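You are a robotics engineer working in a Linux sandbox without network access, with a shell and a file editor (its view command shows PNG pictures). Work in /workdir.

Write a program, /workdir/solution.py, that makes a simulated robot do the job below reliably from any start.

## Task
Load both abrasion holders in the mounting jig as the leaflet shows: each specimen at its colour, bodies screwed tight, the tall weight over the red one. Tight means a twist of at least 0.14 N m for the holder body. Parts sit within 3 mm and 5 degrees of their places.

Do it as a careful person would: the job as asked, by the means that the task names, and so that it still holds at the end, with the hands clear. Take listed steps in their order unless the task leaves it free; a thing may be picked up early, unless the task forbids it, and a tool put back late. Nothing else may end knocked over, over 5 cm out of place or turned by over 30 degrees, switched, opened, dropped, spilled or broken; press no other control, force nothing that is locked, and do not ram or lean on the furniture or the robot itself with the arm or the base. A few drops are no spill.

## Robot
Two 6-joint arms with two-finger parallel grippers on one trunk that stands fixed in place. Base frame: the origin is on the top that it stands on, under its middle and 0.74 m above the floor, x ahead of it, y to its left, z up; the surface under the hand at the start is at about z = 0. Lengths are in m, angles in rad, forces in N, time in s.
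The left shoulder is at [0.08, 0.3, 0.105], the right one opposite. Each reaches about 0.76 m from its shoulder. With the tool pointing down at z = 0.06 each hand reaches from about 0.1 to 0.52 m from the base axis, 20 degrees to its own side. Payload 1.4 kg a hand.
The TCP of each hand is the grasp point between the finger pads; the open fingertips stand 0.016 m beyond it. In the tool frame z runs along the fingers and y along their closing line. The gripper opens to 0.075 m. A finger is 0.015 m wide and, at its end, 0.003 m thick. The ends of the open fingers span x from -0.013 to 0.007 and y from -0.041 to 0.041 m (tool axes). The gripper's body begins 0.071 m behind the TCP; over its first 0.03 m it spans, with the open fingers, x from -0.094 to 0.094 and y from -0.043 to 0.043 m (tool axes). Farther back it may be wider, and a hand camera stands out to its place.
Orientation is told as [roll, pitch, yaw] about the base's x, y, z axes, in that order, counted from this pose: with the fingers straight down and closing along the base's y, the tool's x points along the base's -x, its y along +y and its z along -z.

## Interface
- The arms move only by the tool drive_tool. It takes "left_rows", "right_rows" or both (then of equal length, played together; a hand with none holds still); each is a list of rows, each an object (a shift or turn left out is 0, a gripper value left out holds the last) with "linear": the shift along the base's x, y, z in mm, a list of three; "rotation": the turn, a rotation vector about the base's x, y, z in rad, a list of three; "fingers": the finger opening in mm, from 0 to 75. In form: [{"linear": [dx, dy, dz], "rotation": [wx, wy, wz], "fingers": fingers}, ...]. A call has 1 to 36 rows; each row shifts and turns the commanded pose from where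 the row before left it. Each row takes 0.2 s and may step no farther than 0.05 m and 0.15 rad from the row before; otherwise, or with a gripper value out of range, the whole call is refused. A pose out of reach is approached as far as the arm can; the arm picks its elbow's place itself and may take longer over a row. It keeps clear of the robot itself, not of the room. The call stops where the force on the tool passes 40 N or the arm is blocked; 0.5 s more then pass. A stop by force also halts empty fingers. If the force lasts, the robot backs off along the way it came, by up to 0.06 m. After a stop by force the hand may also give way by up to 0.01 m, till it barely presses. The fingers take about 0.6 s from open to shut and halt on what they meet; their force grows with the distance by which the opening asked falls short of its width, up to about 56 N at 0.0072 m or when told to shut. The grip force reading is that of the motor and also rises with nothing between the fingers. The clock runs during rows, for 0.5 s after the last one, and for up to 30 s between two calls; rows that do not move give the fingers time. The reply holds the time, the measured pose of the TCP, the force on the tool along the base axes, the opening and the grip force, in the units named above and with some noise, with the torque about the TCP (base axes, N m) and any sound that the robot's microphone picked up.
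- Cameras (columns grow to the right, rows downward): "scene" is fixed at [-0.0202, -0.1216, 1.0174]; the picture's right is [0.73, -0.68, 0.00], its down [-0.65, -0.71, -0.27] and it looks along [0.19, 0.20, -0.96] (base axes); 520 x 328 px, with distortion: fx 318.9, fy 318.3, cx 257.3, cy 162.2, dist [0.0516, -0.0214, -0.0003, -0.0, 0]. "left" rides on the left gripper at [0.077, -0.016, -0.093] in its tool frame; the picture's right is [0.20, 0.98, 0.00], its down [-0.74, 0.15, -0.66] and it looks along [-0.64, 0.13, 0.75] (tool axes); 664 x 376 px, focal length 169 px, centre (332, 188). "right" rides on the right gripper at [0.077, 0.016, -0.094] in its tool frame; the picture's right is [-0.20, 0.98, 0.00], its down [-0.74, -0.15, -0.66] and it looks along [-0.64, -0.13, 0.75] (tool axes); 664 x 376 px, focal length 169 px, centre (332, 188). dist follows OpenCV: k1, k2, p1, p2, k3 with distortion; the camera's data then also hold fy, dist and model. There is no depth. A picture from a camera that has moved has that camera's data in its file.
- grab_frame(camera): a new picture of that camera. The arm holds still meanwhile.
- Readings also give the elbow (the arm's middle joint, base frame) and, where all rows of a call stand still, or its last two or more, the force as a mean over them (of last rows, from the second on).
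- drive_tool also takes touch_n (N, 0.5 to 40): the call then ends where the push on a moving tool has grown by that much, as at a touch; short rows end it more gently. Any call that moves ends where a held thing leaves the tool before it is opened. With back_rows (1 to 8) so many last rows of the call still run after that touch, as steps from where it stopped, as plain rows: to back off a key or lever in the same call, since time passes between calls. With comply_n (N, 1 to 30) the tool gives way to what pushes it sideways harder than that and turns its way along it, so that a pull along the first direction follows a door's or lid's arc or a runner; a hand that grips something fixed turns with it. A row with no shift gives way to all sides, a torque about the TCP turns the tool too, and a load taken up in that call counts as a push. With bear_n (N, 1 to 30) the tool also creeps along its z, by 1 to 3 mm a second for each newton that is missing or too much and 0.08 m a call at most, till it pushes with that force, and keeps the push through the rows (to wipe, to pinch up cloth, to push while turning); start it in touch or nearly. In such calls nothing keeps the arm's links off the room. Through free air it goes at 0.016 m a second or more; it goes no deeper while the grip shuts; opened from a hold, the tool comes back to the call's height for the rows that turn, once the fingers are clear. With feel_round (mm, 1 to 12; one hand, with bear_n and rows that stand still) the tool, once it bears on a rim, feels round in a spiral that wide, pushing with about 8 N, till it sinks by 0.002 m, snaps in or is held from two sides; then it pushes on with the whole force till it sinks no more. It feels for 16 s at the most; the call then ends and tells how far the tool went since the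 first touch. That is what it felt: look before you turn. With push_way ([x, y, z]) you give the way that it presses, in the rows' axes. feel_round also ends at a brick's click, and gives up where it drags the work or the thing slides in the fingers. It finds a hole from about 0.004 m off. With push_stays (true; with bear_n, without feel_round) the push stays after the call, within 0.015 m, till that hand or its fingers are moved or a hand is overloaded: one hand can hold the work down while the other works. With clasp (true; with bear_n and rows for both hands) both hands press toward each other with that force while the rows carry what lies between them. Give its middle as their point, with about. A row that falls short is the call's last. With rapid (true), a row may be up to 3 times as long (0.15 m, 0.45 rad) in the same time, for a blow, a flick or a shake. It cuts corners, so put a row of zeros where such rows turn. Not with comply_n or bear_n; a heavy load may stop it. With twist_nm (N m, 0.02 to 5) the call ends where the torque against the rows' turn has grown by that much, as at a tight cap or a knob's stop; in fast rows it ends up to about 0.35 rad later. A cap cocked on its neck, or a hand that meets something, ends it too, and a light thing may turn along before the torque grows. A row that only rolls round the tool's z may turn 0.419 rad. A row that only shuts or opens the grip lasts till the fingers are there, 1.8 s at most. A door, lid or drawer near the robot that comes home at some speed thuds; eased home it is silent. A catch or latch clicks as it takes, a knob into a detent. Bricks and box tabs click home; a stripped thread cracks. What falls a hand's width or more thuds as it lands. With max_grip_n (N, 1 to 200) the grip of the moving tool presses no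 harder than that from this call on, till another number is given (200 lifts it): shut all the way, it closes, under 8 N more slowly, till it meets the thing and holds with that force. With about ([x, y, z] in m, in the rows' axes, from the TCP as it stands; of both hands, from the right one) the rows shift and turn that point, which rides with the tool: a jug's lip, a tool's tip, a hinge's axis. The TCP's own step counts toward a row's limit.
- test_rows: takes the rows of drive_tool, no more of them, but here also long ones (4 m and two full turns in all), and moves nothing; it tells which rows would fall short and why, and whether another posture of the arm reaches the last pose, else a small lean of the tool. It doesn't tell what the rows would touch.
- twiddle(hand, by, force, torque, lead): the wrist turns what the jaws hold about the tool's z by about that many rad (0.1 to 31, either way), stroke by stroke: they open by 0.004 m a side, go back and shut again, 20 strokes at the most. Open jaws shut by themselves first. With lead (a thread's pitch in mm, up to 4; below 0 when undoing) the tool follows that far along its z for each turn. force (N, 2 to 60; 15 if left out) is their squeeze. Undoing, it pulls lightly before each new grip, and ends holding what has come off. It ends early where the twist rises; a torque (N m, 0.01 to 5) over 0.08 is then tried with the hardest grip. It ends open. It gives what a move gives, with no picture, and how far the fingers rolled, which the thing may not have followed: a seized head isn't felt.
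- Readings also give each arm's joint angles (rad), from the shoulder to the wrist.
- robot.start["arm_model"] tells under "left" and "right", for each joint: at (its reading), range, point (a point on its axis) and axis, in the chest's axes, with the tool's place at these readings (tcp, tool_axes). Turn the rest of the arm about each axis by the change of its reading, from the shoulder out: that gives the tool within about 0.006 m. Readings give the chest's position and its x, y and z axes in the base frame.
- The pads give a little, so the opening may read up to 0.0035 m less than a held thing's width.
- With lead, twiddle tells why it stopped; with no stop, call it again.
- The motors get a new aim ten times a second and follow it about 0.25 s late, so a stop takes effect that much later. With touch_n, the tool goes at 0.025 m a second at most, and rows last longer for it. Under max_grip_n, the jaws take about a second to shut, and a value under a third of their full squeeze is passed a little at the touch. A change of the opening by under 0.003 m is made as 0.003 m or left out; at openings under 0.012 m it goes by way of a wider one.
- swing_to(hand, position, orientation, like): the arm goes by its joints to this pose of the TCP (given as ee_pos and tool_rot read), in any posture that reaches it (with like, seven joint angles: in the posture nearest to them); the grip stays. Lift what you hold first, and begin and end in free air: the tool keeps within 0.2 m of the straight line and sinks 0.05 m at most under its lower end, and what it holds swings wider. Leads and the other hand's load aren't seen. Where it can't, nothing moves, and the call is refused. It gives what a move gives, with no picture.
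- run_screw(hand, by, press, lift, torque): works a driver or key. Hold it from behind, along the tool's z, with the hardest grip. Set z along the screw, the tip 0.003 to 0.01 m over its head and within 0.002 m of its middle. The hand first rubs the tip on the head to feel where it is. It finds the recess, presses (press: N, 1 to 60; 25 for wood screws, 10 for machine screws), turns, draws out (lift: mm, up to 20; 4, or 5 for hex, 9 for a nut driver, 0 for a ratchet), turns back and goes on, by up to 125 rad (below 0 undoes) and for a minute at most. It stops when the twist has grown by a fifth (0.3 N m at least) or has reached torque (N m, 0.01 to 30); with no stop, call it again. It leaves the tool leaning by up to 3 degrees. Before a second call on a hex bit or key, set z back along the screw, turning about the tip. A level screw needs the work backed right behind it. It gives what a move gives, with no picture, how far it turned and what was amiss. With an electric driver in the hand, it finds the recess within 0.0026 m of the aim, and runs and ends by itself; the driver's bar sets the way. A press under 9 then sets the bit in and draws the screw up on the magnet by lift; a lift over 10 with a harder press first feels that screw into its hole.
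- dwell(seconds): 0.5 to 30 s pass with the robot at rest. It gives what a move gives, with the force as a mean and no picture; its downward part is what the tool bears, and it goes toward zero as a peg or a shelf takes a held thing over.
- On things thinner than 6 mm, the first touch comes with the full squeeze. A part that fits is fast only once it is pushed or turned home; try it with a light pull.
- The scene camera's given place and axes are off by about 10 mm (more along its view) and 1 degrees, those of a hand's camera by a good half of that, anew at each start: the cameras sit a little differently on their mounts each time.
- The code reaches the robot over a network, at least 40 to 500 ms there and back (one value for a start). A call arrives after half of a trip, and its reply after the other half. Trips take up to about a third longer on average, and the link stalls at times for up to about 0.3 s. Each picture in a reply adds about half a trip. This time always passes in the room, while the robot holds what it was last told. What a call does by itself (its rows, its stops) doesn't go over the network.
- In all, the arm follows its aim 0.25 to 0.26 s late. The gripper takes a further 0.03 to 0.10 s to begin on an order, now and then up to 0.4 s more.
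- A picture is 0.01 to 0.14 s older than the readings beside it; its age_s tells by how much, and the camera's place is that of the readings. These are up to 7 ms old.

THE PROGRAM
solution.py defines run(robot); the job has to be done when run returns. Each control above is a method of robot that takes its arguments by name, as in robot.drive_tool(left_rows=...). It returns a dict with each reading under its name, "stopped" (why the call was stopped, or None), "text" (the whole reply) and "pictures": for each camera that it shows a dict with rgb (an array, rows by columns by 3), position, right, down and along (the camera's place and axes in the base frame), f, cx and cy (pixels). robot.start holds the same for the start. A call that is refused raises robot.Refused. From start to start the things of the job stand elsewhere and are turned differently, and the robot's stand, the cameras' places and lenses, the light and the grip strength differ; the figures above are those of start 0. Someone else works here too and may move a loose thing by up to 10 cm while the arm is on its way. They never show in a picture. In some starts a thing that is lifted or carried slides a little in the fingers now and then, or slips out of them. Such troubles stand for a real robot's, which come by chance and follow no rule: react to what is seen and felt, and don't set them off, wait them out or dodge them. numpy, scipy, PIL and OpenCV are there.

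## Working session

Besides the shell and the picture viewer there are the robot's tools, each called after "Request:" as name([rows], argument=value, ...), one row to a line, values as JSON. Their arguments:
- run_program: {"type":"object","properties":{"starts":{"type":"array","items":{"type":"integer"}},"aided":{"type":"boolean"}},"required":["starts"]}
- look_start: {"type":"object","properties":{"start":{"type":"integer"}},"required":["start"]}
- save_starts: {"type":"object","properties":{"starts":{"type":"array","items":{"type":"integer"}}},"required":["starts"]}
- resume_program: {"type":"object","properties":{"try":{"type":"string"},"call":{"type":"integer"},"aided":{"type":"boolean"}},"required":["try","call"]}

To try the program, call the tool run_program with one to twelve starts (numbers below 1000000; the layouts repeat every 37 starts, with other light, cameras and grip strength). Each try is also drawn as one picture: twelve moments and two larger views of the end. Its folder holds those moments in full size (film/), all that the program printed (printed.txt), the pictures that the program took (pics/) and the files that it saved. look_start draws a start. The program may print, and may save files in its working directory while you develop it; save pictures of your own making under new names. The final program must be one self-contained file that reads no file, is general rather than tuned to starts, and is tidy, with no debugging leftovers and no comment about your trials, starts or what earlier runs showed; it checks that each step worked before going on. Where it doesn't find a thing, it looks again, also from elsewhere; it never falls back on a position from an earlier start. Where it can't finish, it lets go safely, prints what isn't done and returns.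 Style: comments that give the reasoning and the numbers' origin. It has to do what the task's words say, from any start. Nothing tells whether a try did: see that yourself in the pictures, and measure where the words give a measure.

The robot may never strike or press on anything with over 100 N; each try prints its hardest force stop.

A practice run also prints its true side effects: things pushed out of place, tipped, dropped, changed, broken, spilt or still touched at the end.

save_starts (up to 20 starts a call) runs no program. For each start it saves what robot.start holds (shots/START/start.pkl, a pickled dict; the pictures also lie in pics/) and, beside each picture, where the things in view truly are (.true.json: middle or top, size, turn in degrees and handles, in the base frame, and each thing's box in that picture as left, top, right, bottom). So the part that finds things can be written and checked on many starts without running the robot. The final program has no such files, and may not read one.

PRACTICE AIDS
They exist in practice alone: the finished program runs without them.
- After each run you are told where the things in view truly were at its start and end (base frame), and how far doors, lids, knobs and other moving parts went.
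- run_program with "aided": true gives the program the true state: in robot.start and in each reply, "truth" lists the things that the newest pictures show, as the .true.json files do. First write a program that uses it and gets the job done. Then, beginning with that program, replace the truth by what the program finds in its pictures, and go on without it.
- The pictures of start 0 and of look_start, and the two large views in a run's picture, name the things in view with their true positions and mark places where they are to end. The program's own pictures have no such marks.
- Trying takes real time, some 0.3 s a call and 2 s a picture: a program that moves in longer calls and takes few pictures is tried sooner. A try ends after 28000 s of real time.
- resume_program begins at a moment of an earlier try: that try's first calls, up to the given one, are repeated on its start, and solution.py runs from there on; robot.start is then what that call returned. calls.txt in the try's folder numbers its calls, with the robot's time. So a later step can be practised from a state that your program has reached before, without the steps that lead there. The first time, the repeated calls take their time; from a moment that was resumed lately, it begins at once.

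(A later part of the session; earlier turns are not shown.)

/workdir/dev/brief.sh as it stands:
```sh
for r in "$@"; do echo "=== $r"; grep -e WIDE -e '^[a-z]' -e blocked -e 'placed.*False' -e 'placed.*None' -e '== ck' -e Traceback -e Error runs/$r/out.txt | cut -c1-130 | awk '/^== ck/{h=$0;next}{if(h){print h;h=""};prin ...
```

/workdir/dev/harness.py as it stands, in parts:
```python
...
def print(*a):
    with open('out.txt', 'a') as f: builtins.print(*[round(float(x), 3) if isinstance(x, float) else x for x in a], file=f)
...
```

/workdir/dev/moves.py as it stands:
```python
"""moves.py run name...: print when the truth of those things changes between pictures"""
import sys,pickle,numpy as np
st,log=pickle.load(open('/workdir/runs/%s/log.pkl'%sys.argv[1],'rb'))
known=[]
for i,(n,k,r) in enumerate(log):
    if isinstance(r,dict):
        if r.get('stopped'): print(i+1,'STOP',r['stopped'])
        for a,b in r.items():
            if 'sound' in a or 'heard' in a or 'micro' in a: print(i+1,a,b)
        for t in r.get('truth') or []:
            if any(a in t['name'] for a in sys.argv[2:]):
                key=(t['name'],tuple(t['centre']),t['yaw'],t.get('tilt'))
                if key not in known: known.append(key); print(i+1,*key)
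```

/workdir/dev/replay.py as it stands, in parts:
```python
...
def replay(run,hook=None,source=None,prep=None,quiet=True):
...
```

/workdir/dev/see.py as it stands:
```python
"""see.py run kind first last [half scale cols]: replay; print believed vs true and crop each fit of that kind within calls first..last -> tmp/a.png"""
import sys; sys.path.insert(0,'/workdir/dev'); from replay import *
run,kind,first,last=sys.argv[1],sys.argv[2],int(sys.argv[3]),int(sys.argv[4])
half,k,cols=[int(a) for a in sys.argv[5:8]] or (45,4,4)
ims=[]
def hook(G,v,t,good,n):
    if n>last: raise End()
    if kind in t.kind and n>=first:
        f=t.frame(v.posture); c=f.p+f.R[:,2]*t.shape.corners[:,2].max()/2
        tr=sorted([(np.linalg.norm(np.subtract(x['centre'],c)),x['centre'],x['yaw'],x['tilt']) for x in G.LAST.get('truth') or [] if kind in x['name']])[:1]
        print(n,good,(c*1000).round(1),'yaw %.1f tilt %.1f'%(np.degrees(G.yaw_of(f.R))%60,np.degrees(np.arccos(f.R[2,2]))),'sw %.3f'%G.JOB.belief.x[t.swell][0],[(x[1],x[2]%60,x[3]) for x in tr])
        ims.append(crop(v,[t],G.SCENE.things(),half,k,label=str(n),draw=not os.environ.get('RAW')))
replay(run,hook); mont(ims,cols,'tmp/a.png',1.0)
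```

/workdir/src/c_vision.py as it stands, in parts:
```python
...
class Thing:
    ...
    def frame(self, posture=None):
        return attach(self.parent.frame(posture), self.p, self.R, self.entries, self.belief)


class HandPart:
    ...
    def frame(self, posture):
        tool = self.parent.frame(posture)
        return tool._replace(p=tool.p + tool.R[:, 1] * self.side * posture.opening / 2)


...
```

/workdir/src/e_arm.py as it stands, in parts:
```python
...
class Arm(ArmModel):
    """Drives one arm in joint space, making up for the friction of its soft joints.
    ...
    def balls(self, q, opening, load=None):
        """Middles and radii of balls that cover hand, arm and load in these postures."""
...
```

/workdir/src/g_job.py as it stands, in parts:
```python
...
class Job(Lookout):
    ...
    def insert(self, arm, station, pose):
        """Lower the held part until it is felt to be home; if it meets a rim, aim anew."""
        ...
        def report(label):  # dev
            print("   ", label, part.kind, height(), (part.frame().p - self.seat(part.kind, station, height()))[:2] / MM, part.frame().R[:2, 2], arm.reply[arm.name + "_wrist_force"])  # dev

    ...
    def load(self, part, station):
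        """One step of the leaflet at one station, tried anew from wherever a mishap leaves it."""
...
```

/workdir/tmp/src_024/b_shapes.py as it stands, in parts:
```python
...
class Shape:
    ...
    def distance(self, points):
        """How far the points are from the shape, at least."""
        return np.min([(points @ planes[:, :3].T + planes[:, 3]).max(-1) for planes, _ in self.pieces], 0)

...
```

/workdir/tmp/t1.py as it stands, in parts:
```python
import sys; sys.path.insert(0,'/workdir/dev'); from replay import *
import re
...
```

Request:
run_program(starts=[43,21,24,15,32,11], aided=true)

```text
start 43: the program ran to its end; ended at 1333 s after 777 calls; force stops 0; side effects: none; picture: runs/032_start43/film.png
truly, at the start (base frame, m): holder ring middle [0.066, 0.152, 0.008], turned 13.0 degrees; blue specimen disc middle [0.341, 0.312, 0.021], turned -79.0 degrees; foam disc middle [0.4, 0.323, 0.022], turned -79.0 degrees; holder insert middle [0.224, 0.005, 0.01], turned 115.0 degrees; holder spindle middle [0.365, 0.192, 0.058], turned -79.0 degrees; low loading weight middle [0.411, -0.241, 0.01], turned -135.0 degrees; holder ring middle [0.237, 0.162, 0.008], turned -5.0 degrees; red specimen disc middle [0.353, 0.253, 0.021], turned -79.0 degrees; foam disc middle [0.412, 0.264, 0.022], turned -79.0 degrees; holder insert middle [0.323, -0.128, 0.01], turned -69.0 degrees; holder spindle middle [0.423, 0.204, 0.058], turned -79.0 degrees; tall loading weight middle [0.248, -0.166, 0.016], turned -112.0 degrees; holder body middle [0.433, -0.057, 0.024], turned 40.0 degrees; holder body middle [0.225, -0.319, 0.024], turned -138.0 degrees; specimen board middle [0.382, 0.259, 0.017], turned -79.0 degrees; leaflet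 middle [0.609, 0.04, 0.133], turned -93.0 degrees
truly, at the end (base frame, m): holder ring middle [0.34, -0.045, 0.02], turned 88.0 degrees; holder spindle middle [0.34, -0.045, 0.094], turned -90.0 degrees; low loading weight middle [0.34, 0.065, 0.111], turned -103.0 degrees; holder ring middle [0.34, 0.065, 0.02], turned -32.0 degrees; holder spindle middle [0.34, 0.065, 0.094], turned -120.0 degrees; tall loading weight middle [0.34, -0.045, 0.116], turned -96.0 degrees; holder body middle [0.34, 0.065, 0.045], turned 67.0 degrees; holder body middle [0.34, -0.045, 0.045], turned -64.0 degrees; specimen board middle [0.382, 0.259, 0.017], turned -79.0 degrees
DONE
calls 777 pictures 191 real 1846s cpu 71s

start 21: the program ran to its end; ended at 1275 s after 727 calls; force stops 0; side effects: none; picture: runs/032_start21/film.png
truly, at the start (base frame, m): holder ring middle [0.161, 0.61, 0.008], turned -171.0 degrees; blue specimen disc middle [0.242, 0.529, 0.021], turned -93.0 degrees; foam disc middle [0.302, 0.526, 0.022], turned -93.0 degrees; holder insert middle [0.262, 0.241, 0.01], turned 18.0 degrees; holder spindle middle [0.236, 0.407, 0.058], turned -93.0 degrees; low loading weight middle [0.314, 0.121, 0.01], turned 76.0 degrees; holder ring middle [0.057, 0.582, 0.008], turned 57.0 degrees; red specimen disc middle [0.239, 0.469, 0.021], turned -93.0 degrees; foam disc middle [0.299, 0.466, 0.022], turned -93.0 degrees; holder insert middle [0.091, -0.002, 0.01], turned 19.0 degrees; holder spindle middle [0.296, 0.404, 0.058], turned -93.0 degrees; tall loading weight middle [0.405, -0.093, 0.016], turned 20.0 degrees; holder body middle [0.179, 0.066, 0.024], turned -104.0 degrees; holder body middle [0.312, -0.004,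 0.024], turned 131.0 degrees; specimen board middle [0.269, 0.468, 0.017], turned -93.0 degrees
truly, at the end (base frame, m): holder ring middle [0.19, 0.265, 0.02], turned -152.0 degrees; holder spindle middle [0.19, 0.265, 0.094], turned -60.0 degrees; low loading weight middle [0.19, 0.265, 0.111], turned 88.0 degrees; holder ring middle [0.19, 0.155, 0.02], turned -92.0 degrees; holder spindle middle [0.19, 0.155, 0.094], turned -135.0 degrees; tall loading weight middle [0.19, 0.156, 0.116], turned 64.0 degrees; holder body middle [0.19, 0.265, 0.045], turned -10.0 degrees; holder body middle [0.19, 0.155, 0.045], turned 145.0 degrees; specimen board middle [0.269, 0.468, 0.017], turned -93.0 degrees; leaflet middle [0.479, 0.21, 0.133], turned -90.0 degrees
DONE
calls 727 pictures 186 real 1757s cpu 71s

start 24: the program ran to its end; ended at 1103 s after 713 calls; force stops 0; side effects: none; picture: runs/032_start24/film.png
truly, at the start (base frame, m): holder ring middle [0.433, 0.385, 0.008], turned -146.0 degrees; blue specimen disc middle [0.241, 0.46, 0.021], turned -72.0 degrees; foam disc middle [0.298, 0.479, 0.022], turned -72.0 degrees; holder insert middle [0.219, -0.13, 0.01], turned -119.0 degrees; holder spindle middle [0.279, 0.345, 0.058], turned -72.0 degrees; low loading weight middle [0.318, -0.056, 0.01], turned -95.0 degrees; holder ring middle [0.128, 0.131, 0.008], turned -130.0 degrees; red specimen disc middle [0.26, 0.403, 0.021], turned -72.0 degrees; foam disc middle [0.317, 0.422, 0.022], turned -72.0 degrees; holder insert middle [0.383, 0.101, 0.01], turned -109.0 degrees; holder spindle middle [0.336, 0.364, 0.058], turned -72.0 degrees; tall loading weight middle [0.104, -0.023, 0.016], turned 55.0 degrees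; holder body middle [0.359, 0.227, 0.024], turned 129.0 degrees; holder body middle [0.391, -0.201, 0.024], turned -35.0 degrees; specimen board middle [0.288, 0.413, 0.017], turned -72.0 degrees; leaflet middle [0.529, 0.11, 0.133], turned -90.0 degrees
truly, at the end (base frame, m): holder ring middle [0.24, 0.165, 0.02], turned 88.0 degrees; holder spindle middle [0.24, 0.054, 0.094], turned -136.0 degrees; low loading weight middle [0.24, 0.165, 0.111], turned -79.0 degrees; holder ring middle [0.24, 0.055, 0.02], turned -152.0 degrees; holder spindle middle [0.24, 0.165, 0.094], turned -120.0 degrees; tall loading weight middle [0.24, 0.053, 0.116], turned -48.0 degrees; holder body middle [0.24, 0.165, 0.045], turned 117.0 degrees; holder body middle [0.24, 0.055, 0.045], turned 11.0 degrees; specimen board middle [0.288, 0.413, 0.017], turned -72.0 degrees
DONE
calls 713 pictures 178 real 1506s cpu 66s

start 15: the program ran to its end; ended at 1097 s after 779 calls; force stops 0; side effects: none; picture: runs/032_start15/film.png
truly, at the start (base frame, m): holder ring middle [0.46, 0.395, 0.008], turned -149.0 degrees; blue specimen disc middle [0.484, 0.275, 0.021], turned -123.0 degrees; foam disc middle [0.535, 0.243, 0.022], turned -123.0 degrees; holder insert middle [0.309, 0.209, 0.01], turned 67.0 degrees; holder spindle middle [0.418, 0.172, 0.058], turned -123.0 degrees; low loading weight middle [0.209, -0.078, 0.01], turned -67.0 degrees; holder ring middle [0.44, -0.006, 0.008], turned -111.0 degrees; red specimen disc middle [0.452, 0.225, 0.021], turned -123.0 degrees; foam disc middle [0.502, 0.192, 0.022], turned -123.0 degrees; holder insert middle [0.124, -0.019, 0.01], turned -106.0 degrees; holder spindle middle [0.469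, 0.14, 0.058], turned -123.0 degrees; tall loading weight middle [0.249, -0.268, 0.016], turned 162.0 degrees; holder body middle [0.358, -0.092, 0.024], turned -37.0 degrees; holder body middle [0.093, -0.115, 0.024], turned 108.0 degrees; specimen board middle [0.477, 0.208, 0.017], turned -123.0 degrees; leaflet middle [0.522, -0.155, 0.133], turned -135.0 degrees
truly, at the end (base frame, m): holder ring middle [0.357, 0.088, 0.02], turned 163.0 degrees; holder spindle middle [0.357, 0.088, 0.094], turned -135.0 degrees; low loading weight middle [0.357, 0.088, 0.111], turned -22.0 degrees; holder ring middle [0.279, 0.011, 0.02], turned -77.0 degrees; holder spindle middle [0.279, 0.01, 0.094], turned -149.0 degrees; tall loading weight middle [0.279, 0.011, 0.116], turned 178.0 degrees; holder body middle [0.357, 0.088, 0.045], turned -14.0 degrees; holder body middle [0.279, 0.011, 0.045], turned 89.0 degrees; specimen board middle [0.475, 0.216, 0.017], turned -127.0 degrees
DONE
calls 779 pictures 188 real 1539s cpu 68s

start 32: the program ran to its end; ended at 987 s after 690 calls; force stops 0; side effects: none; picture: runs/032_start32/film.png
truly, at the start (base frame, m): holder ring middle [0.253, 0.295, 0.008], turned -72.0 degrees; blue specimen disc middle [0.348, 0.439, 0.021], turned -65.0 degrees; foam disc middle [0.403, 0.465, 0.022], turned -65.0 degrees; holder insert middle [0.246, 0.174, 0.01], turned 9.0 degrees; holder spindle middle [0.401, 0.328, 0.058], turned -63.0 degrees; low loading weight middle [0.461, -0.009, 0.01], turned -168.0 degrees; holder ring middle [0.425, 0.183, 0.008], turned -156.0 degrees; red specimen disc middle [0.374, 0.385, 0.021], turned -65.0 degrees; foam disc middle [0.428, 0.41, 0.022],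 turned -65.0 degrees; holder insert middle [0.421, -0.256, 0.01], turned 126.0 degrees; holder spindle middle [0.455, 0.354, 0.058], turned -65.0 degrees; tall loading weight middle [0.462, -0.126, 0.016], turned -176.0 degrees; holder body middle [0.317, 0.009, 0.024], turned -79.0 degrees; holder body middle [0.097, 0.091, 0.024], turned 58.0 degrees; specimen board middle [0.401, 0.398, 0.017], turned -65.0 degrees; leaflet middle [0.617, 0.191, 0.133], turned -91.0 degrees
truly, at the end (base frame, m): holder ring middle [0.34, 0.215, 0.02], turned -92.0 degrees; holder spindle middle [0.34, 0.105, 0.094], turned -105.0 degrees; low loading weight middle [0.339, 0.215, 0.111], turned -139.0 degrees; holder ring middle [0.34, 0.105, 0.02], turned 148.0 degrees; holder spindle middle [0.34, 0.215, 0.094], turned -89.0 degrees; tall loading weight middle [0.34, 0.105, 0.116], turned -132.0 degrees; holder body middle [0.34, 0.105, 0.045], turned -47.0 degrees; holder body middle [0.34, 0.215, 0.045], turned 103.0 degrees; specimen board middle [0.402, 0.398, 0.017], turned -64.0 degrees
DONE
calls 690 pictures 183 real 1371s cpu 67s

start 11: the program ran to its end; ended at 1037 s after 742 calls; force stops 0; side effects: none; picture: runs/032_start11/film.png
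truly, at the start (base frame, m): holder ring middle [0.106, 0.17, 0.008], turned 158.0 degrees; blue specimen disc middle [0.223, 0.149, 0.021], turned -57.0 degrees; foam disc middle [0.274, 0.181, 0.022], turned -57.0 degrees; holder insert middle [0.621, -0.24, 0.01], turned 69.0 degrees; holder spindle middle [0.289, 0.046, 0.058], turned -57.0 degrees; low loading weight middle [0.462, -0.045, 0.01], turned -146.0 degrees; holder ring middle [0.247, -0.153, 0.008], turned -142.0 degrees; red specimen disc middle [0.256, 0.098, 0.021], turned -57.0 degrees; foam disc middle [0.306, 0.131, 0.022], turned -57.0 degrees; holder insert middle [0.551, -0.093, 0.01], turned -162.0 degrees; holder spindle middle [0.34, 0.078, 0.058], turned -57.0 degrees; tall loading weight middle [0.58, -0.164, 0.016], turned -50.0 degrees; holder body middle [0.413, -0.266, 0.024], turned 23.0 degrees; holder body middle [0.479, -0.403, 0.024], turned -91.0 degrees; specimen board middle [0.281, 0.114, 0.017], turned -57.0 degrees; leaflet middle [0.567, 0.102, 0.133], turned -44.0 degrees
truly, at the end (base frame, m): holder ring middle [0.336, -0.067, 0.02], turned 73.0 degrees; foam disc middle [0.335, -0.067, 0.017], turned -92.0 degrees; holder insert middle [0.414, -0.144, 0.029], turned 73.0 degrees; holder spindle middle [0.414, -0.145, 0.094], turned -105.0 degrees; low loading weight middle [0.336, -0.067, 0.111], turned -146.0 degrees; holder ring middle [0.414, -0.145, 0.02], turned -167.0 degrees; red specimen disc middle [0.413, -0.145, 0.015], turned -108.0 degrees; holder spindle middle [0.336, -0.067, 0.094], turned -61.0 degrees; tall loading weight middle [0.414, -0.144, 0.116], turned -35.0 degrees; holder body middle [0.336, -0.067, 0.045], turned 53.0 degrees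; holder body middle [0.414, -0.145, 0.045], turned -43.0 degrees; specimen board middle [0.282, 0.115, 0.017], turned -56.0 degrees
DONE
calls 742 pictures 185 real 1506s cpu 61s
```

```bash
cd /workdir
cp -r src tmp/src_032; N=25 sh dev/brief.sh 032_start43 032_start21 032_start24 032_start15 032_start32 032_start11; grep -c groped runs/032*/out.txt
```

```text
=== 032_start43
== ck 166 ('specimen', 1)
      WIDE 0 specimen 1.03 39 4.6
specimen: the left hand doesn't get to where it should be
      WIDE 0 specimen 1.02 48 4.0
specimen: the left hand doesn't get to where it should be
== ck 412 ('body', 0)
      WIDE 0 ring 1.11 68 1.4
== ck 522 ('body', 1)
      WIDE 0 ring 1.19 36 1.2
== ck 677 ('spindle', 1)
    blocked spindle 55.286 [ 0.718 -1.137] [-0.003 -0.004] [-3.9, 5.7, -0.8]
=== 032_start21
== ck 248 ('insert', 0)
insert: things don't lie as they did
    placed insert False 6.5 0.0
== ck 328 ('body', 0)
      WIDE 0 ring 1.14 41 1.8
=== 032_start24
=== 032_start15
== ck 170 ('specimen', 1)
      WIDE 0 specimen 1.02 39 1.0
== ck 321 ('insert', 1)
    placed insert False 6.5 0.0
== ck 356 ('body', 0)
      WIDE 0 board 1.21 122 2.6
== ck 619 ('spindle', 0)
      WIDE 0 jig 1.10 190 0.9
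== ck 712 ('tall weight', 1)
    blocked tall weight 128.183 [0.37  0.538] [0.004 0.004] [-2.8, -0.9, -3.8]
    blocked tall weight 129.106 [-1.318 -1.967] [ 0.    -0.004] [-0.8, -0.5, -3.9]
=== 032_start32
== ck 243 ('insert', 0)
insert: things don't lie as they did
== ck 294 ('insert', 1)
    placed insert False 6.5 0.0
=== 032_start11
== ck 54 ('ring', 0)
      WIDE 0 ring 1.15 135 1.4
== ck 683 ('low weight', 0)
      WIDE 0 board 1.21 196 0.5
runs/032_start11/out.txt:0
runs/032_start15/out.txt:5
runs/032_start21/out.txt:0
runs/032_start24/out.txt:0
runs/032_start32/out.txt:0
runs/032_start43/out.txt:0
```

```bash
cd /workdir; awk '/== ck 166/,/== ck 2[0-9][0-9] /' runs/032_start43/out.txt | grep -v -e 'fit jig' -e 'fit board' | cut -c1-140 | head -70; python dev/moves.py 032_start43 'red spec' | head -20;  python dev/moves.py 032_start15 board | head
```

```text
== ck 166 ('specimen', 1)
  choose specimen 1 left 0.697 take 0.677 tilt 0.0 0 0.008 None
      fit specimen 1.29 56 0.8
      fit specimen 1.27 56 0.9
      fit specimen 1.21 54 0.3
      settle left [-1.5 -0.  -3.2 -0.7  2.  -1.2]
      settle left [-0.4 -0.2  0.  -1.  -5.   3.1]
      fit specimen 1.17 54 0.3
      settle left [-0.2 -0.4  0.1 -1.  -5.5  3.9]
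      fit specimen 1.17 54 0.3
   gripped specimen 0.036 6.7
      fit specimen 1.03 39 1.2
      fit specimen 0.97 39 0.9
      fit ring 0.92 90 1.0
      fit specimen 0.70 39 0.9
      WIDE 0 specimen 1.03 39 4.6
      settle left [  1.8 -10.5  -8.8  -5.  -17.5  -0.9]
      settle left [ -3.4   2.6  -7.2  30.2  17.  -94.2]
      settle left [  -2.4    2.3   -7.2   24.9   20.  -128. ]
      settle left [  -2.6    2.6   -6.6   22.5   15.5 -116.3]
      settle left [  -2.3    2.9   -6.5   22.    15.5 -124.5]
      settle left [  -2.     2.7   -6.4   18.4   13.9 -130. ]
      settle left [  -1.4    2.5   -6.6   16.8   13.1 -139.8]
      settle left [  -1.7    2.6   -6.4   17.7   13.7 -137.2]
      settle left [  -1.5    2.4   -6.4   16.7   12.7 -137.1]
      settle left [  -1.5    2.3   -6.1   16.8   13.1 -136.6]
specimen: the left hand doesn't get to where it should be
      fit specimen 0.74 48 1.2
      fit ring 0.99 66 1.4
      fit specimen 0.60 48 0.4
      WIDE 0 specimen 1.02 48 4.0
      settle left [ -0.6  -3.3   9.5 -22.8 -27.5   4.5]
      settle left [  0.2  -0.4   2.3  -5.8 -22.6 -21.5]
      settle left [ -2.8   3.5  -2.4  11.2  -7.1 -26.8]
      settle left [  3.7  -2.6   5.2 -15.8 -39.5 -24.3]
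      settle left [  3.5  -2.2  -6.8  -0.  -19.4 -43.5]
      settle left [  2.6  -2.1  -6.3  -1.3 -16.  -42.8]
      settle left [  3.   -3.8   1.  -13.3 -27.4 -32.9]
      settle left [  1.7  -2.7  -0.8  -8.7 -21.6 -35.5]
      settle left [  1.3  -2.   -1.2  -6.4 -19.3 -44.5]
      settle left [  1.5  -1.2  -1.8  -5.4 -17.7 -58.1]
specimen: the left hand doesn't get to where it should be
      fit specimen 0.95 39 1.3
      fit ring 0.92 78 2.0
      fit specimen 0.94 39 1.4
      settle left [  4.1  -5.4  -1.8 -24.9 -10.7  -4.1]
      settle left [  2.6  -4.3  -0.8 -19.9  -6.6  11. ]
      settle left [  1.8  -2.9  -2.4 -14.   -2.4   9.4]
      settle left [ 0.3 -1.  -1.5 -6.9  1.2  8.8]
      settle left [ 0.8  0.6  0.4 -1.9 -9.4 39.3]
      settle left [  0.5   0.5   2.5  -6.9 -11.6  38.5]
      settle left [ 0.7  0.8  1.3 -5.4 -8.3 24.5]
      settle left [ 0.5 -0.   0.8 -8.2 -5.8 16.9]
      fit specimen 1.09 39 1.0
      settle left [ 0.4  0.7  0.8 -9.  -4.9 18.5]
      settle left [  1.    0.2   1.4 -10.2  -3.6   8.5]
      settle left [ 0.   0.6  1.9 -9.4 -1.7 21.2]
      settle left [ -0.1  -0.8   1.8 -15.1   5.    1.4]
      settle left [ -0.5  -0.5   0.5 -10.4   6.1  11.5]
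      settle left [ 0.3  0.4  0.6 -5.  -0.8 17.5]
      settle left [ 0.3  0.3  0.4 -5.3  0.1 15. ]
      fit specimen 1.09 39 0.8
      settle left [ 0.1  1.4 -0.6 -2.8  1.9 15.9]
      settle left [  1.6   0.6  -0.4  -3.8   4.7 -19.1]
      settle left [ -0.3  -0.3  -0.8  -9.9  14.  -12.1]
      fit specimen 1.08 39 0.6
      settle left [ -0.7   0.3  -1.8  -8.1  15.2 -12.7]
      settle left [ -0.2  -0.5  -1.4  -9.5  15.6 -23.3]
      settle left [ -0.3  -0.2  -1.3  -8.8  14.9 -13. ]
      fit ring 1.05 119 0.9
1 red specimen disc (0.353, 0.253, 0.021) -79.0 0
179 red specimen disc (0.352, 0.253, 0.021) -79.0 0
180 red specimen disc (0.353, 0.253, 0.049) -79.0 0
183 red specimen disc (0.34, -0.044, 0.047) 150.0 1
185 red specimen disc (0.337, -0.041, 0.034) 150.0 2
187 red specimen disc (0.344, -0.054, 0.034) 155.0 1
188 red specimen disc (0.344, -0.054, 0.035) 157.0 1
189 red specimen disc (0.344, -0.054, 0.034) 157.0 1
192 red specimen disc (0.344, -0.053, 0.034) 158.0 1
198 red specimen disc (0.344, -0.053, 0.035) 158.0 1
199 red specimen disc (0.357, -0.072, 0.069) 158.0 6
200 red specimen disc (0.357, -0.072, 0.068) 158.0 6
202 red specimen disc (0.341, -0.041, 0.031) -136.0 4
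204 red specimen disc (0.341, -0.041, 0.035) -135.0 4
206 red specimen disc (0.341, -0.044, 0.042) -134.0 3
207 red specimen disc (0.344, -0.048, 0.047) -134.0 2
208 red specimen disc (0.338, -0.042, 0.04) -134.0 4
209 red specimen disc (0.338, -0.042, 0.052) -133.0 3
210 red specimen disc (0.338, -0.042, 0.052) -133.0 2
211 red specimen disc (0.338, -0.041, 0.044) -133.0 3
1 specimen board (0.477, 0.208, 0.017) -123.0 0
420 specimen board (0.482, 0.208, 0.017) -122.0 0
421 specimen board (0.486, 0.208, 0.017) -121.0 0
433 specimen board (0.477, 0.215, 0.017) -126.0 0
467 specimen board (0.475, 0.216, 0.017) -127.0 0
```

```bash
cd /workdir; python dev/see.py 032_start43 specimen 180 212 60 4 3 | tail -12;  awk '/== ck 356/,/== ck 4[0-9][0-9] /' runs/032_start15/out.txt | grep -v -e 'fit ' -e settle | cut -c1-160 | head -20
```

```text
181 True [340.5 256.4  49.4] yaw 42.1 tilt 1.1 sw -0.013 [([0.353, 0.253, 0.049], 41.0, 0)]
184 True [333.3 -39.7  46.2] yaw 31.2 tilt 0.4 sw -0.014 [([0.34, -0.044, 0.047], 30.0, 1)]
186 True [331.5 -30.3  44.3] yaw 31.2 tilt 1.0 sw -0.015 [([0.337, -0.041, 0.034], 30.0, 2)]
203 True [328.9 -35.8  40.3] yaw 45.7 tilt 2.5 sw -0.014 [([0.341, -0.041, 0.031], 44.0, 4)]
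205 True [334.3 -37.7  36. ] yaw 45.9 tilt 2.0 sw -0.014 [([0.341, -0.041, 0.035], 45.0, 4)]

== ck 356 ('body', 0)
  choose body 0 left 0.234 take 0.116 tilt 0.24 0 0.008 None
   gripped body 0.023 57.1
    dipped body 14.402 [-2.746  1.045] [0.012 0.003] [-5.9, 4.1, 1.9]
    wrung body 10.732 [ 0.287 -0.27 ] [-0.003  0.012] [-6.1, 4.7, -1.2]
    placed body True 11.647 0.099
   stroke left 3.3 3.3
    turned 3.3 10.99 [0.11 0.19 0.05 0.12 0.11 0.06 0.1  0.09 0.08 0.09 0.08]
    turned 6.6 10.068 [0.08 0.12 0.06 0.09 0.06 0.08 0.1  0.14 0.04 0.1  0.1  0.11]
    turned 9.9 9.175 [0.11 0.11 0.07 0.1  0.11 0.05 0.08 0.07 0.13 0.08 0.09 0.09]
      WIDE 0 board 1.21 122 2.6
    turned 12.34 8.693 [0.09 0.08 0.08 0.16 0.23 0.25 0.33 0.32 0.33 0.29 0.37 0.68]
      TRUE holder body {'centre': [0.357, 0.088, 0.045], 'yaw': -14.0, 'tilt': 0, 'foot_top_z': [0.021, 0.069]}
      TRUE holder body {'centre': [0.093, -0.115, 0.024], 'yaw': 108.0, 'tilt': 0, 'foot_top_z': [0.0, 0.048]}
== ck 488 ('body', 1)
```

View /workdir/tmp/a.png

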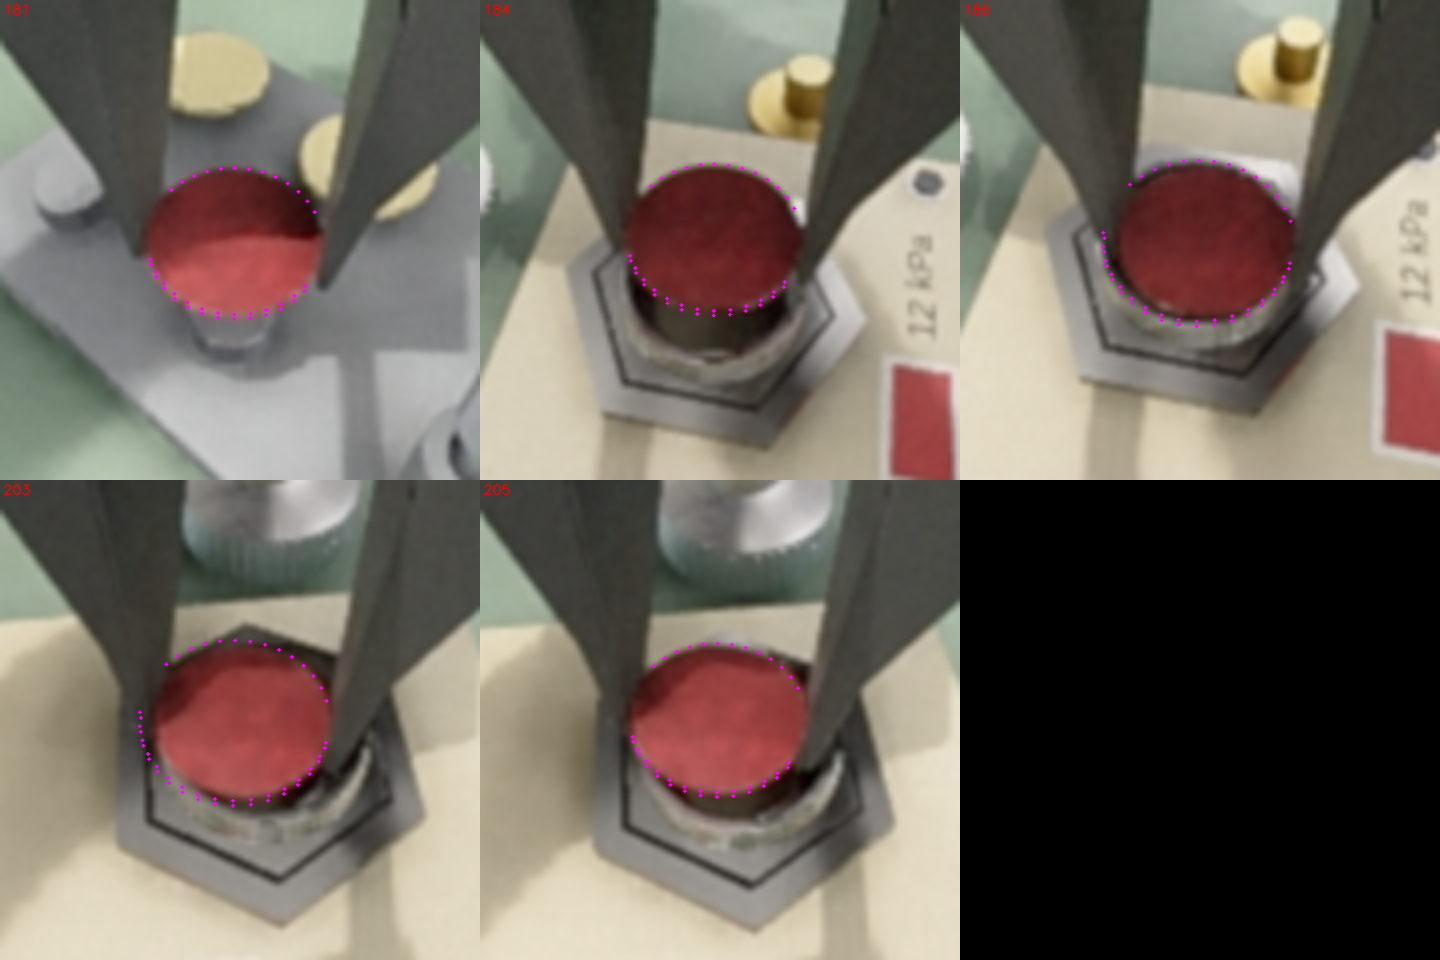

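```bash
cd /workdir; cat > dev/slides.py <<'E'
"""slides.py run...: true pose of each held part in the believed tool frame, picture by picture (mm, relative to the first)"""
import sys; sys.path.insert(0,'/workdir/dev'); from replay import *
NAMES={'ring':'ring','specimen':'specimen disc','foam':'foam','insert':'insert','body':'body','spindle':'spindle','low weight':'low','tall weight':'tall'}
def go(run):
    rows=[]; align={}
    def hook(G,v,t,good,n):
        tr=G.LAST.get('truth') or []
        f=t.frame(v.posture); c=f.p+f.R[:,2]*t.shape.corners[:,2].max()/2
        if t.kind not in NAMES or not hasattr(G,'JOB'): return
        x=min([x for x in tr if NAMES[t.kind] in x['name']],key=lambda x:np.linalg.norm(np.subtract(x['centre'],c)),default=None)
        if not x or t.parent not in G.JOB.arms: return
        tool=t.parent.frame(v.posture); own=(c-tool.p)@tool.R
        rows.append((t,n,own*1000,(np.array(x['centre'])-c)*1000,x['tilt']-np.degrees(np.arccos(min(1,f.R[2,2]))),good))
    replay(run,hook)
    last=None
    for t,n,own,e,tilt,good in rows:
        if t is not last: print('\n%s %-7s %d:'%(run[-6:],t.kind[:7],n),end=''); o0=own; e0=None; k=0
        last=t; k+=1
        if k==2: e0=e
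        if 1<k<7: print(' [%.1f|%.1f|%.0f%s]'%(np.linalg.norm(own-o0),np.linalg.norm(e-e0),tilt,'' if good else '!'),end='')
    print()
for run in sys.argv[1:]: go(run)
E
(python dev/slides.py 024_start17 > tmp/s1.txt &); python dev/slides.py 023_start1 > tmp/s2.txt; sleep 25; cat tmp/s1.txt tmp/s2.txt | grep -v '^$'
python - <<'E'
import pickle,glob,re,collections
for run in sorted(glob.glob('runs/02[2-4]*/log.pkl')+glob.glob('runs/032*/log.pkl')):
    st,log=pickle.load(open(run,'rb'))
    for i,(n,k,r) in enumerate(log):
        if isinstance(r,dict):
            odd=[a for a in r if not re.match(r'(left|right)[_ ](ee|tool|wrist|mean|ft_|gripper|finger_|joint|elbow)|stopped|text|clock|chest|truth|pictures|taken|every',a)]
            if (odd and n!='test_rows' and 'reach' not in odd[0]) or (r['stopped'] and 'left the tool' in r['stopped']): print(run[5:17],i+1,str(r['stopped'])[:60],[(a,str(r[a])[:50]) for a in odd], len(k.get('left_rows') or k.get('right_rows') or []))
E
```

```text
DONE
tart17 ring    64: [0.1|0.0|2] [0.2|1.1|2] [0.2|0.5|2]
tart17 ring    95: [0.1|0.0|-0] [0.2|1.1|-0] [0.2|0.8|0]
tart17 specime 122: [0.1|0.0|-1] [0.1|0.6|0] [0.2|0.9|1] [0.2|1.3|1]
tart17 specime 161: [0.0|0.0|1] [0.0|1.3|-0] [0.1|0.8|0] [0.1|0.6|-0]
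tart17 foam    201: [0.2|0.0|-1] [0.3|0.8|0] [0.4|0.5|1]
tart17 foam    231: [0.1|0.0|0] [0.2|0.6|-1] [0.2|0.8|1]
tart17 insert  264: [0.0|0.0|-0] [0.0|0.2|0] [0.0|0.3|0] [0.6|0.8|0] [0.6|1.0|0]
tart17 insert  324: [0.1|0.0|-1] [0.2|0.9|1] [0.2|0.4|1]
tart17 body    353: [0.1|0.0|1] [0.1|0.6|-1] [0.1|0.4|-1] [0.1|0.4|-1] [0.1|0.3|-1]
tart17 body    482: [0.1|0.0|1] [0.1|0.6|-0] [0.1|0.9|-0]
tart17 spindle 585: [0.1|0.0|1] [0.1|0.4|-0] [0.2|0.3|0]
tart17 spindle 611: [2.2|0.0|0] [2.2|0.8|-2] [2.0|1.2|-2] [2.1|1.5|-0] [2.0|1.2|-1]
tart17 low wei 806: [0.0|0.0|0] [0.1|0.5|-1] [0.1|0.7|-1] [0.1|0.5|-1]
tart17 tall we 833: [0.0|0.0|1] [0.1|0.7|-0] [0.1|1.1|-1]
GAVE UP foam 0 the foam isn't found
start1 ring    69: [0.2|0.0|-0] [0.3|1.3|-0] [0.4|1.0|-1]
start1 ring    95: [0.2|0.0|1] [0.2|1.1|2] [0.2|0.5|2]
start1 specime 121: [0.2|0.0|0] [0.3|0.6|0]
start1 specime 152: [0.2|0.0|-0] [10.3|10.8|-12] [5.2|4.8|13] [2.0|2.3|5] [1.4|1.5|0]
start1 foam    205:
022_start7/l 238 stopped in row 4 (left hand): the held thing left the tool;  [] 4
023_start1/l 206 stopped in row 19 (left hand): the held thing left the tool; [] 21
024_start17/ 301 stopped in row 7 (right hand): the held thing left the tool; [] 7
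```

```bash
cd /workdir; python - <<'E'
import sys; sys.path.insert(0,'dev'); from replay import *
def prep(G):
    old=G.Arm.call
    def call(s,*a,**k):
        r=old(s,*a,**k); n=G.N
        if 412<=n<=436 or 462<=n<=468:
            S=G.JOB.scene; tool=s.frame(); mid,rad=s.balls(s.posture.q,s.posture.opening)
            sp=S.spindles[0].frame(); d=S.spindles[0].shape.distance((mid-sp.p)@sp.R)-rad; i=d.argmin()
            top=sp.p+sp.R[:,2]*0.095
            tr=[(t['centre'],t['tilt']) for t in r['truth'] if 'spindle' in t['name'] and t['centre'][0]<0.45]
            print(n,'open %.0f gap %.1f ball'%(s.posture.opening*1000,d[i]*1000),((mid[i]-tool.p)@tool.R*1000).round(),'top in tool',((top-tool.p)@tool.R*1000).round(),tr,r[s.name+'_wrist_force'])
        if n>468: raise End()
        return r
    G.Arm.call=call
replay('032_start15',prep=prep)
E
```

```text
414 open 70 gap 30.2 ball [-73. -14. -90.] top in tool [-107.   -9.  -39.] [([0.418, 0.172, 0.058], 0)] [-3.5, 0.8, -0.8]
416 open 70 gap 12.3 ball [-73. -14. -90.] top in tool [-106.   -6.  -60.] [([0.418, 0.172, 0.058], 0)] [-0.4, -0.4, 2.1]
417 open 70 gap 11.6 ball [-73.  14. -90.] top in tool [-105.   -5.  -61.] [([0.418, 0.172, 0.058], 0)] [-0.1, -0.7, 2.7]
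418 open 54 gap 9.9 ball [-73. -14. -90.] top in tool [-105.   -6.  -63.] [([0.418, 0.172, 0.058], 0)] [-2.0, 0.9, 1.8]
419 open 54 gap 8.6 ball [-73.  14. -90.] top in tool [-102.   22.  -64.] [([0.418, 0.172, 0.058], 0)] [-5.2, 3.3, -1.3]
420 open 54 gap 5.0 ball [-73.  42. -90.] top in tool [-91.  51. -64.] [([0.427, 0.171, 0.058], 4)] [-6.2, 4.2, -0.2]
421 open 54 gap 8.7 ball [-73.  42. -90.] top in tool [-71.  76. -64.] [([0.428, 0.17, 0.058], 0)] [-7.8, 4.0, 0.0]
422 open 54 gap 26.0 ball [-40.  42. -90.] top in tool [-45.  94. -65.] [([0.428, 0.17, 0.058], 0)] [-5.2, 3.1, -0.6]
423 open 54 gap 36.5 ball [ -7.  42. -90.] top in tool [-16. 104. -64.] [([0.428, 0.17, 0.058], 0)] [-5.6, 4.9, -0.1]
424 open 54 gap 40.2 ball [ -7.  42. -90.] top in tool [ 17. 104. -64.] [([0.428, 0.17, 0.058], 0)] [7.3, -4.1, 1.5]
425 open 54 gap 45.8 ball [  3.  31. -10.] top in tool [ 47.  94. -64.] [([0.428, 0.17, 0.058], 0)] [5.5, -3.3, 1.4]
426 open 54 gap 49.8 ball [  3.  31. -10.] top in tool [ 72.  77. -64.] [([0.428, 0.17, 0.058], 0)] [4.7, -4.7, -0.3]
427 open 54 gap 39.0 ball [  82.  -16. -102.] top in tool [ 91.  52. -64.] [([0.428, 0.17, 0.058], 0)] [3.7, -5.1, 1.1]
428 open 54 gap 18.1 ball [  82.  -16. -102.] top in tool [103.  23. -64.] [([0.428, 0.17, 0.058], 0)] [3.9, -4.8, 1.5]
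429 open 54 gap 14.5 ball [  82.  -16. -102.] top in tool [105.  -8. -64.] [([0.428, 0.17, 0.058], 0)] [4.3, -4.0, 0.1]
430 open 54 gap 13.4 ball [  82.  -16. -102.] top in tool [105.  -9. -65.] [([0.428, 0.17, 0.058], 0)] [-2.2, 2.3, -0.6]
431 open 70 gap 13.5 ball [  82.  -16. -102.] top in tool [105.  -9. -65.] [([0.428, 0.17, 0.058], 0)] [-2.9, 2.2, -1.3]
433 open 70 gap 9.5 ball [-73. -14. -90.] top in tool [-106.   -5.  -63.] [([0.416, 0.181, 0.058], 0)] [5.5, -4.8, 0.0]
434 open 70 gap 8.9 ball [-73. -14. -90.] top in tool [-104.   -8.  -64.] [([0.416, 0.181, 0.058], 0)] [5.2, -3.9, -0.7]
435 open 54 gap 8.8 ball [-73. -14. -90.] top in tool [-104.   -8.  -64.] [([0.416, 0.181, 0.058], 0)] [3.9, -3.1, 0.1]
436 open 54 gap 6.9 ball [-73.  14. -90.] top in tool [-102.   20.  -66.] [([0.416, 0.181, 0.058], 0)] [-4.9, 2.4, 0.2]
462 open 54 gap 17.7 ball [  82.  -16. -102.] top in tool [102.  26. -64.] [([0.416, 0.181, 0.058], 0)] [4.1, -4.5, 2.0]
463 open 54 gap 14.4 ball [  82.  -16. -102.] top in tool [105.  -6. -64.] [([0.416, 0.181, 0.058], 0)] [3.9, -4.1, 1.7]
464 open 54 gap 13.1 ball [  82.  -16. -102.] top in tool [105.  -6. -65.] [([0.416, 0.181, 0.058], 0)] [-2.9, 3.7, 0.7]
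465 open 70 gap 14.0 ball [  82.  -16. -102.] top in tool [105.  -6. -64.] [([0.416, 0.181, 0.058], 0)] [-4.0, 3.2, -1.4]
467 open 70 gap 8.9 ball [-73. -14. -90.] top in tool [-106.   -5.  -64.] [([0.414, 0.184, 0.058], 0)] [5.3, -4.9, 1.0]
468 open 54 gap 9.0 ball [-73. -14. -90.] top in tool [-105.   -5.  -64.] [([0.414, 0.184, 0.058], 0)] [4.5, -3.4, -0.1]
```

```bash
cd /workdir && ls && ls src dev && wc -l src/*
```

```text
dev
pics
runs
shots
solution.py
src
start0
tmp
dev:
arm0.py
ba.py
base.py
brief.sh
build.py
edge0.py
feas.py
harness.py
inhand.py
jigfit.py
kin.py
layouts.py
moves.py
replay.py
resume.sh
see.py
slides.py
tests.py
tools.py
util.py
zm.py
zoom.py

src:
a_base.py
b_shapes.py
c_vision.py
d_scene.py
e_arm.py
f_plan.py
g_job.py
   251 src/a_base.py
   197 src/b_shapes.py
   291 src/c_vision.py
   233 src/d_scene.py
   204 src/e_arm.py
   172 src/f_plan.py
   649 src/g_job.py
  1997 total
```

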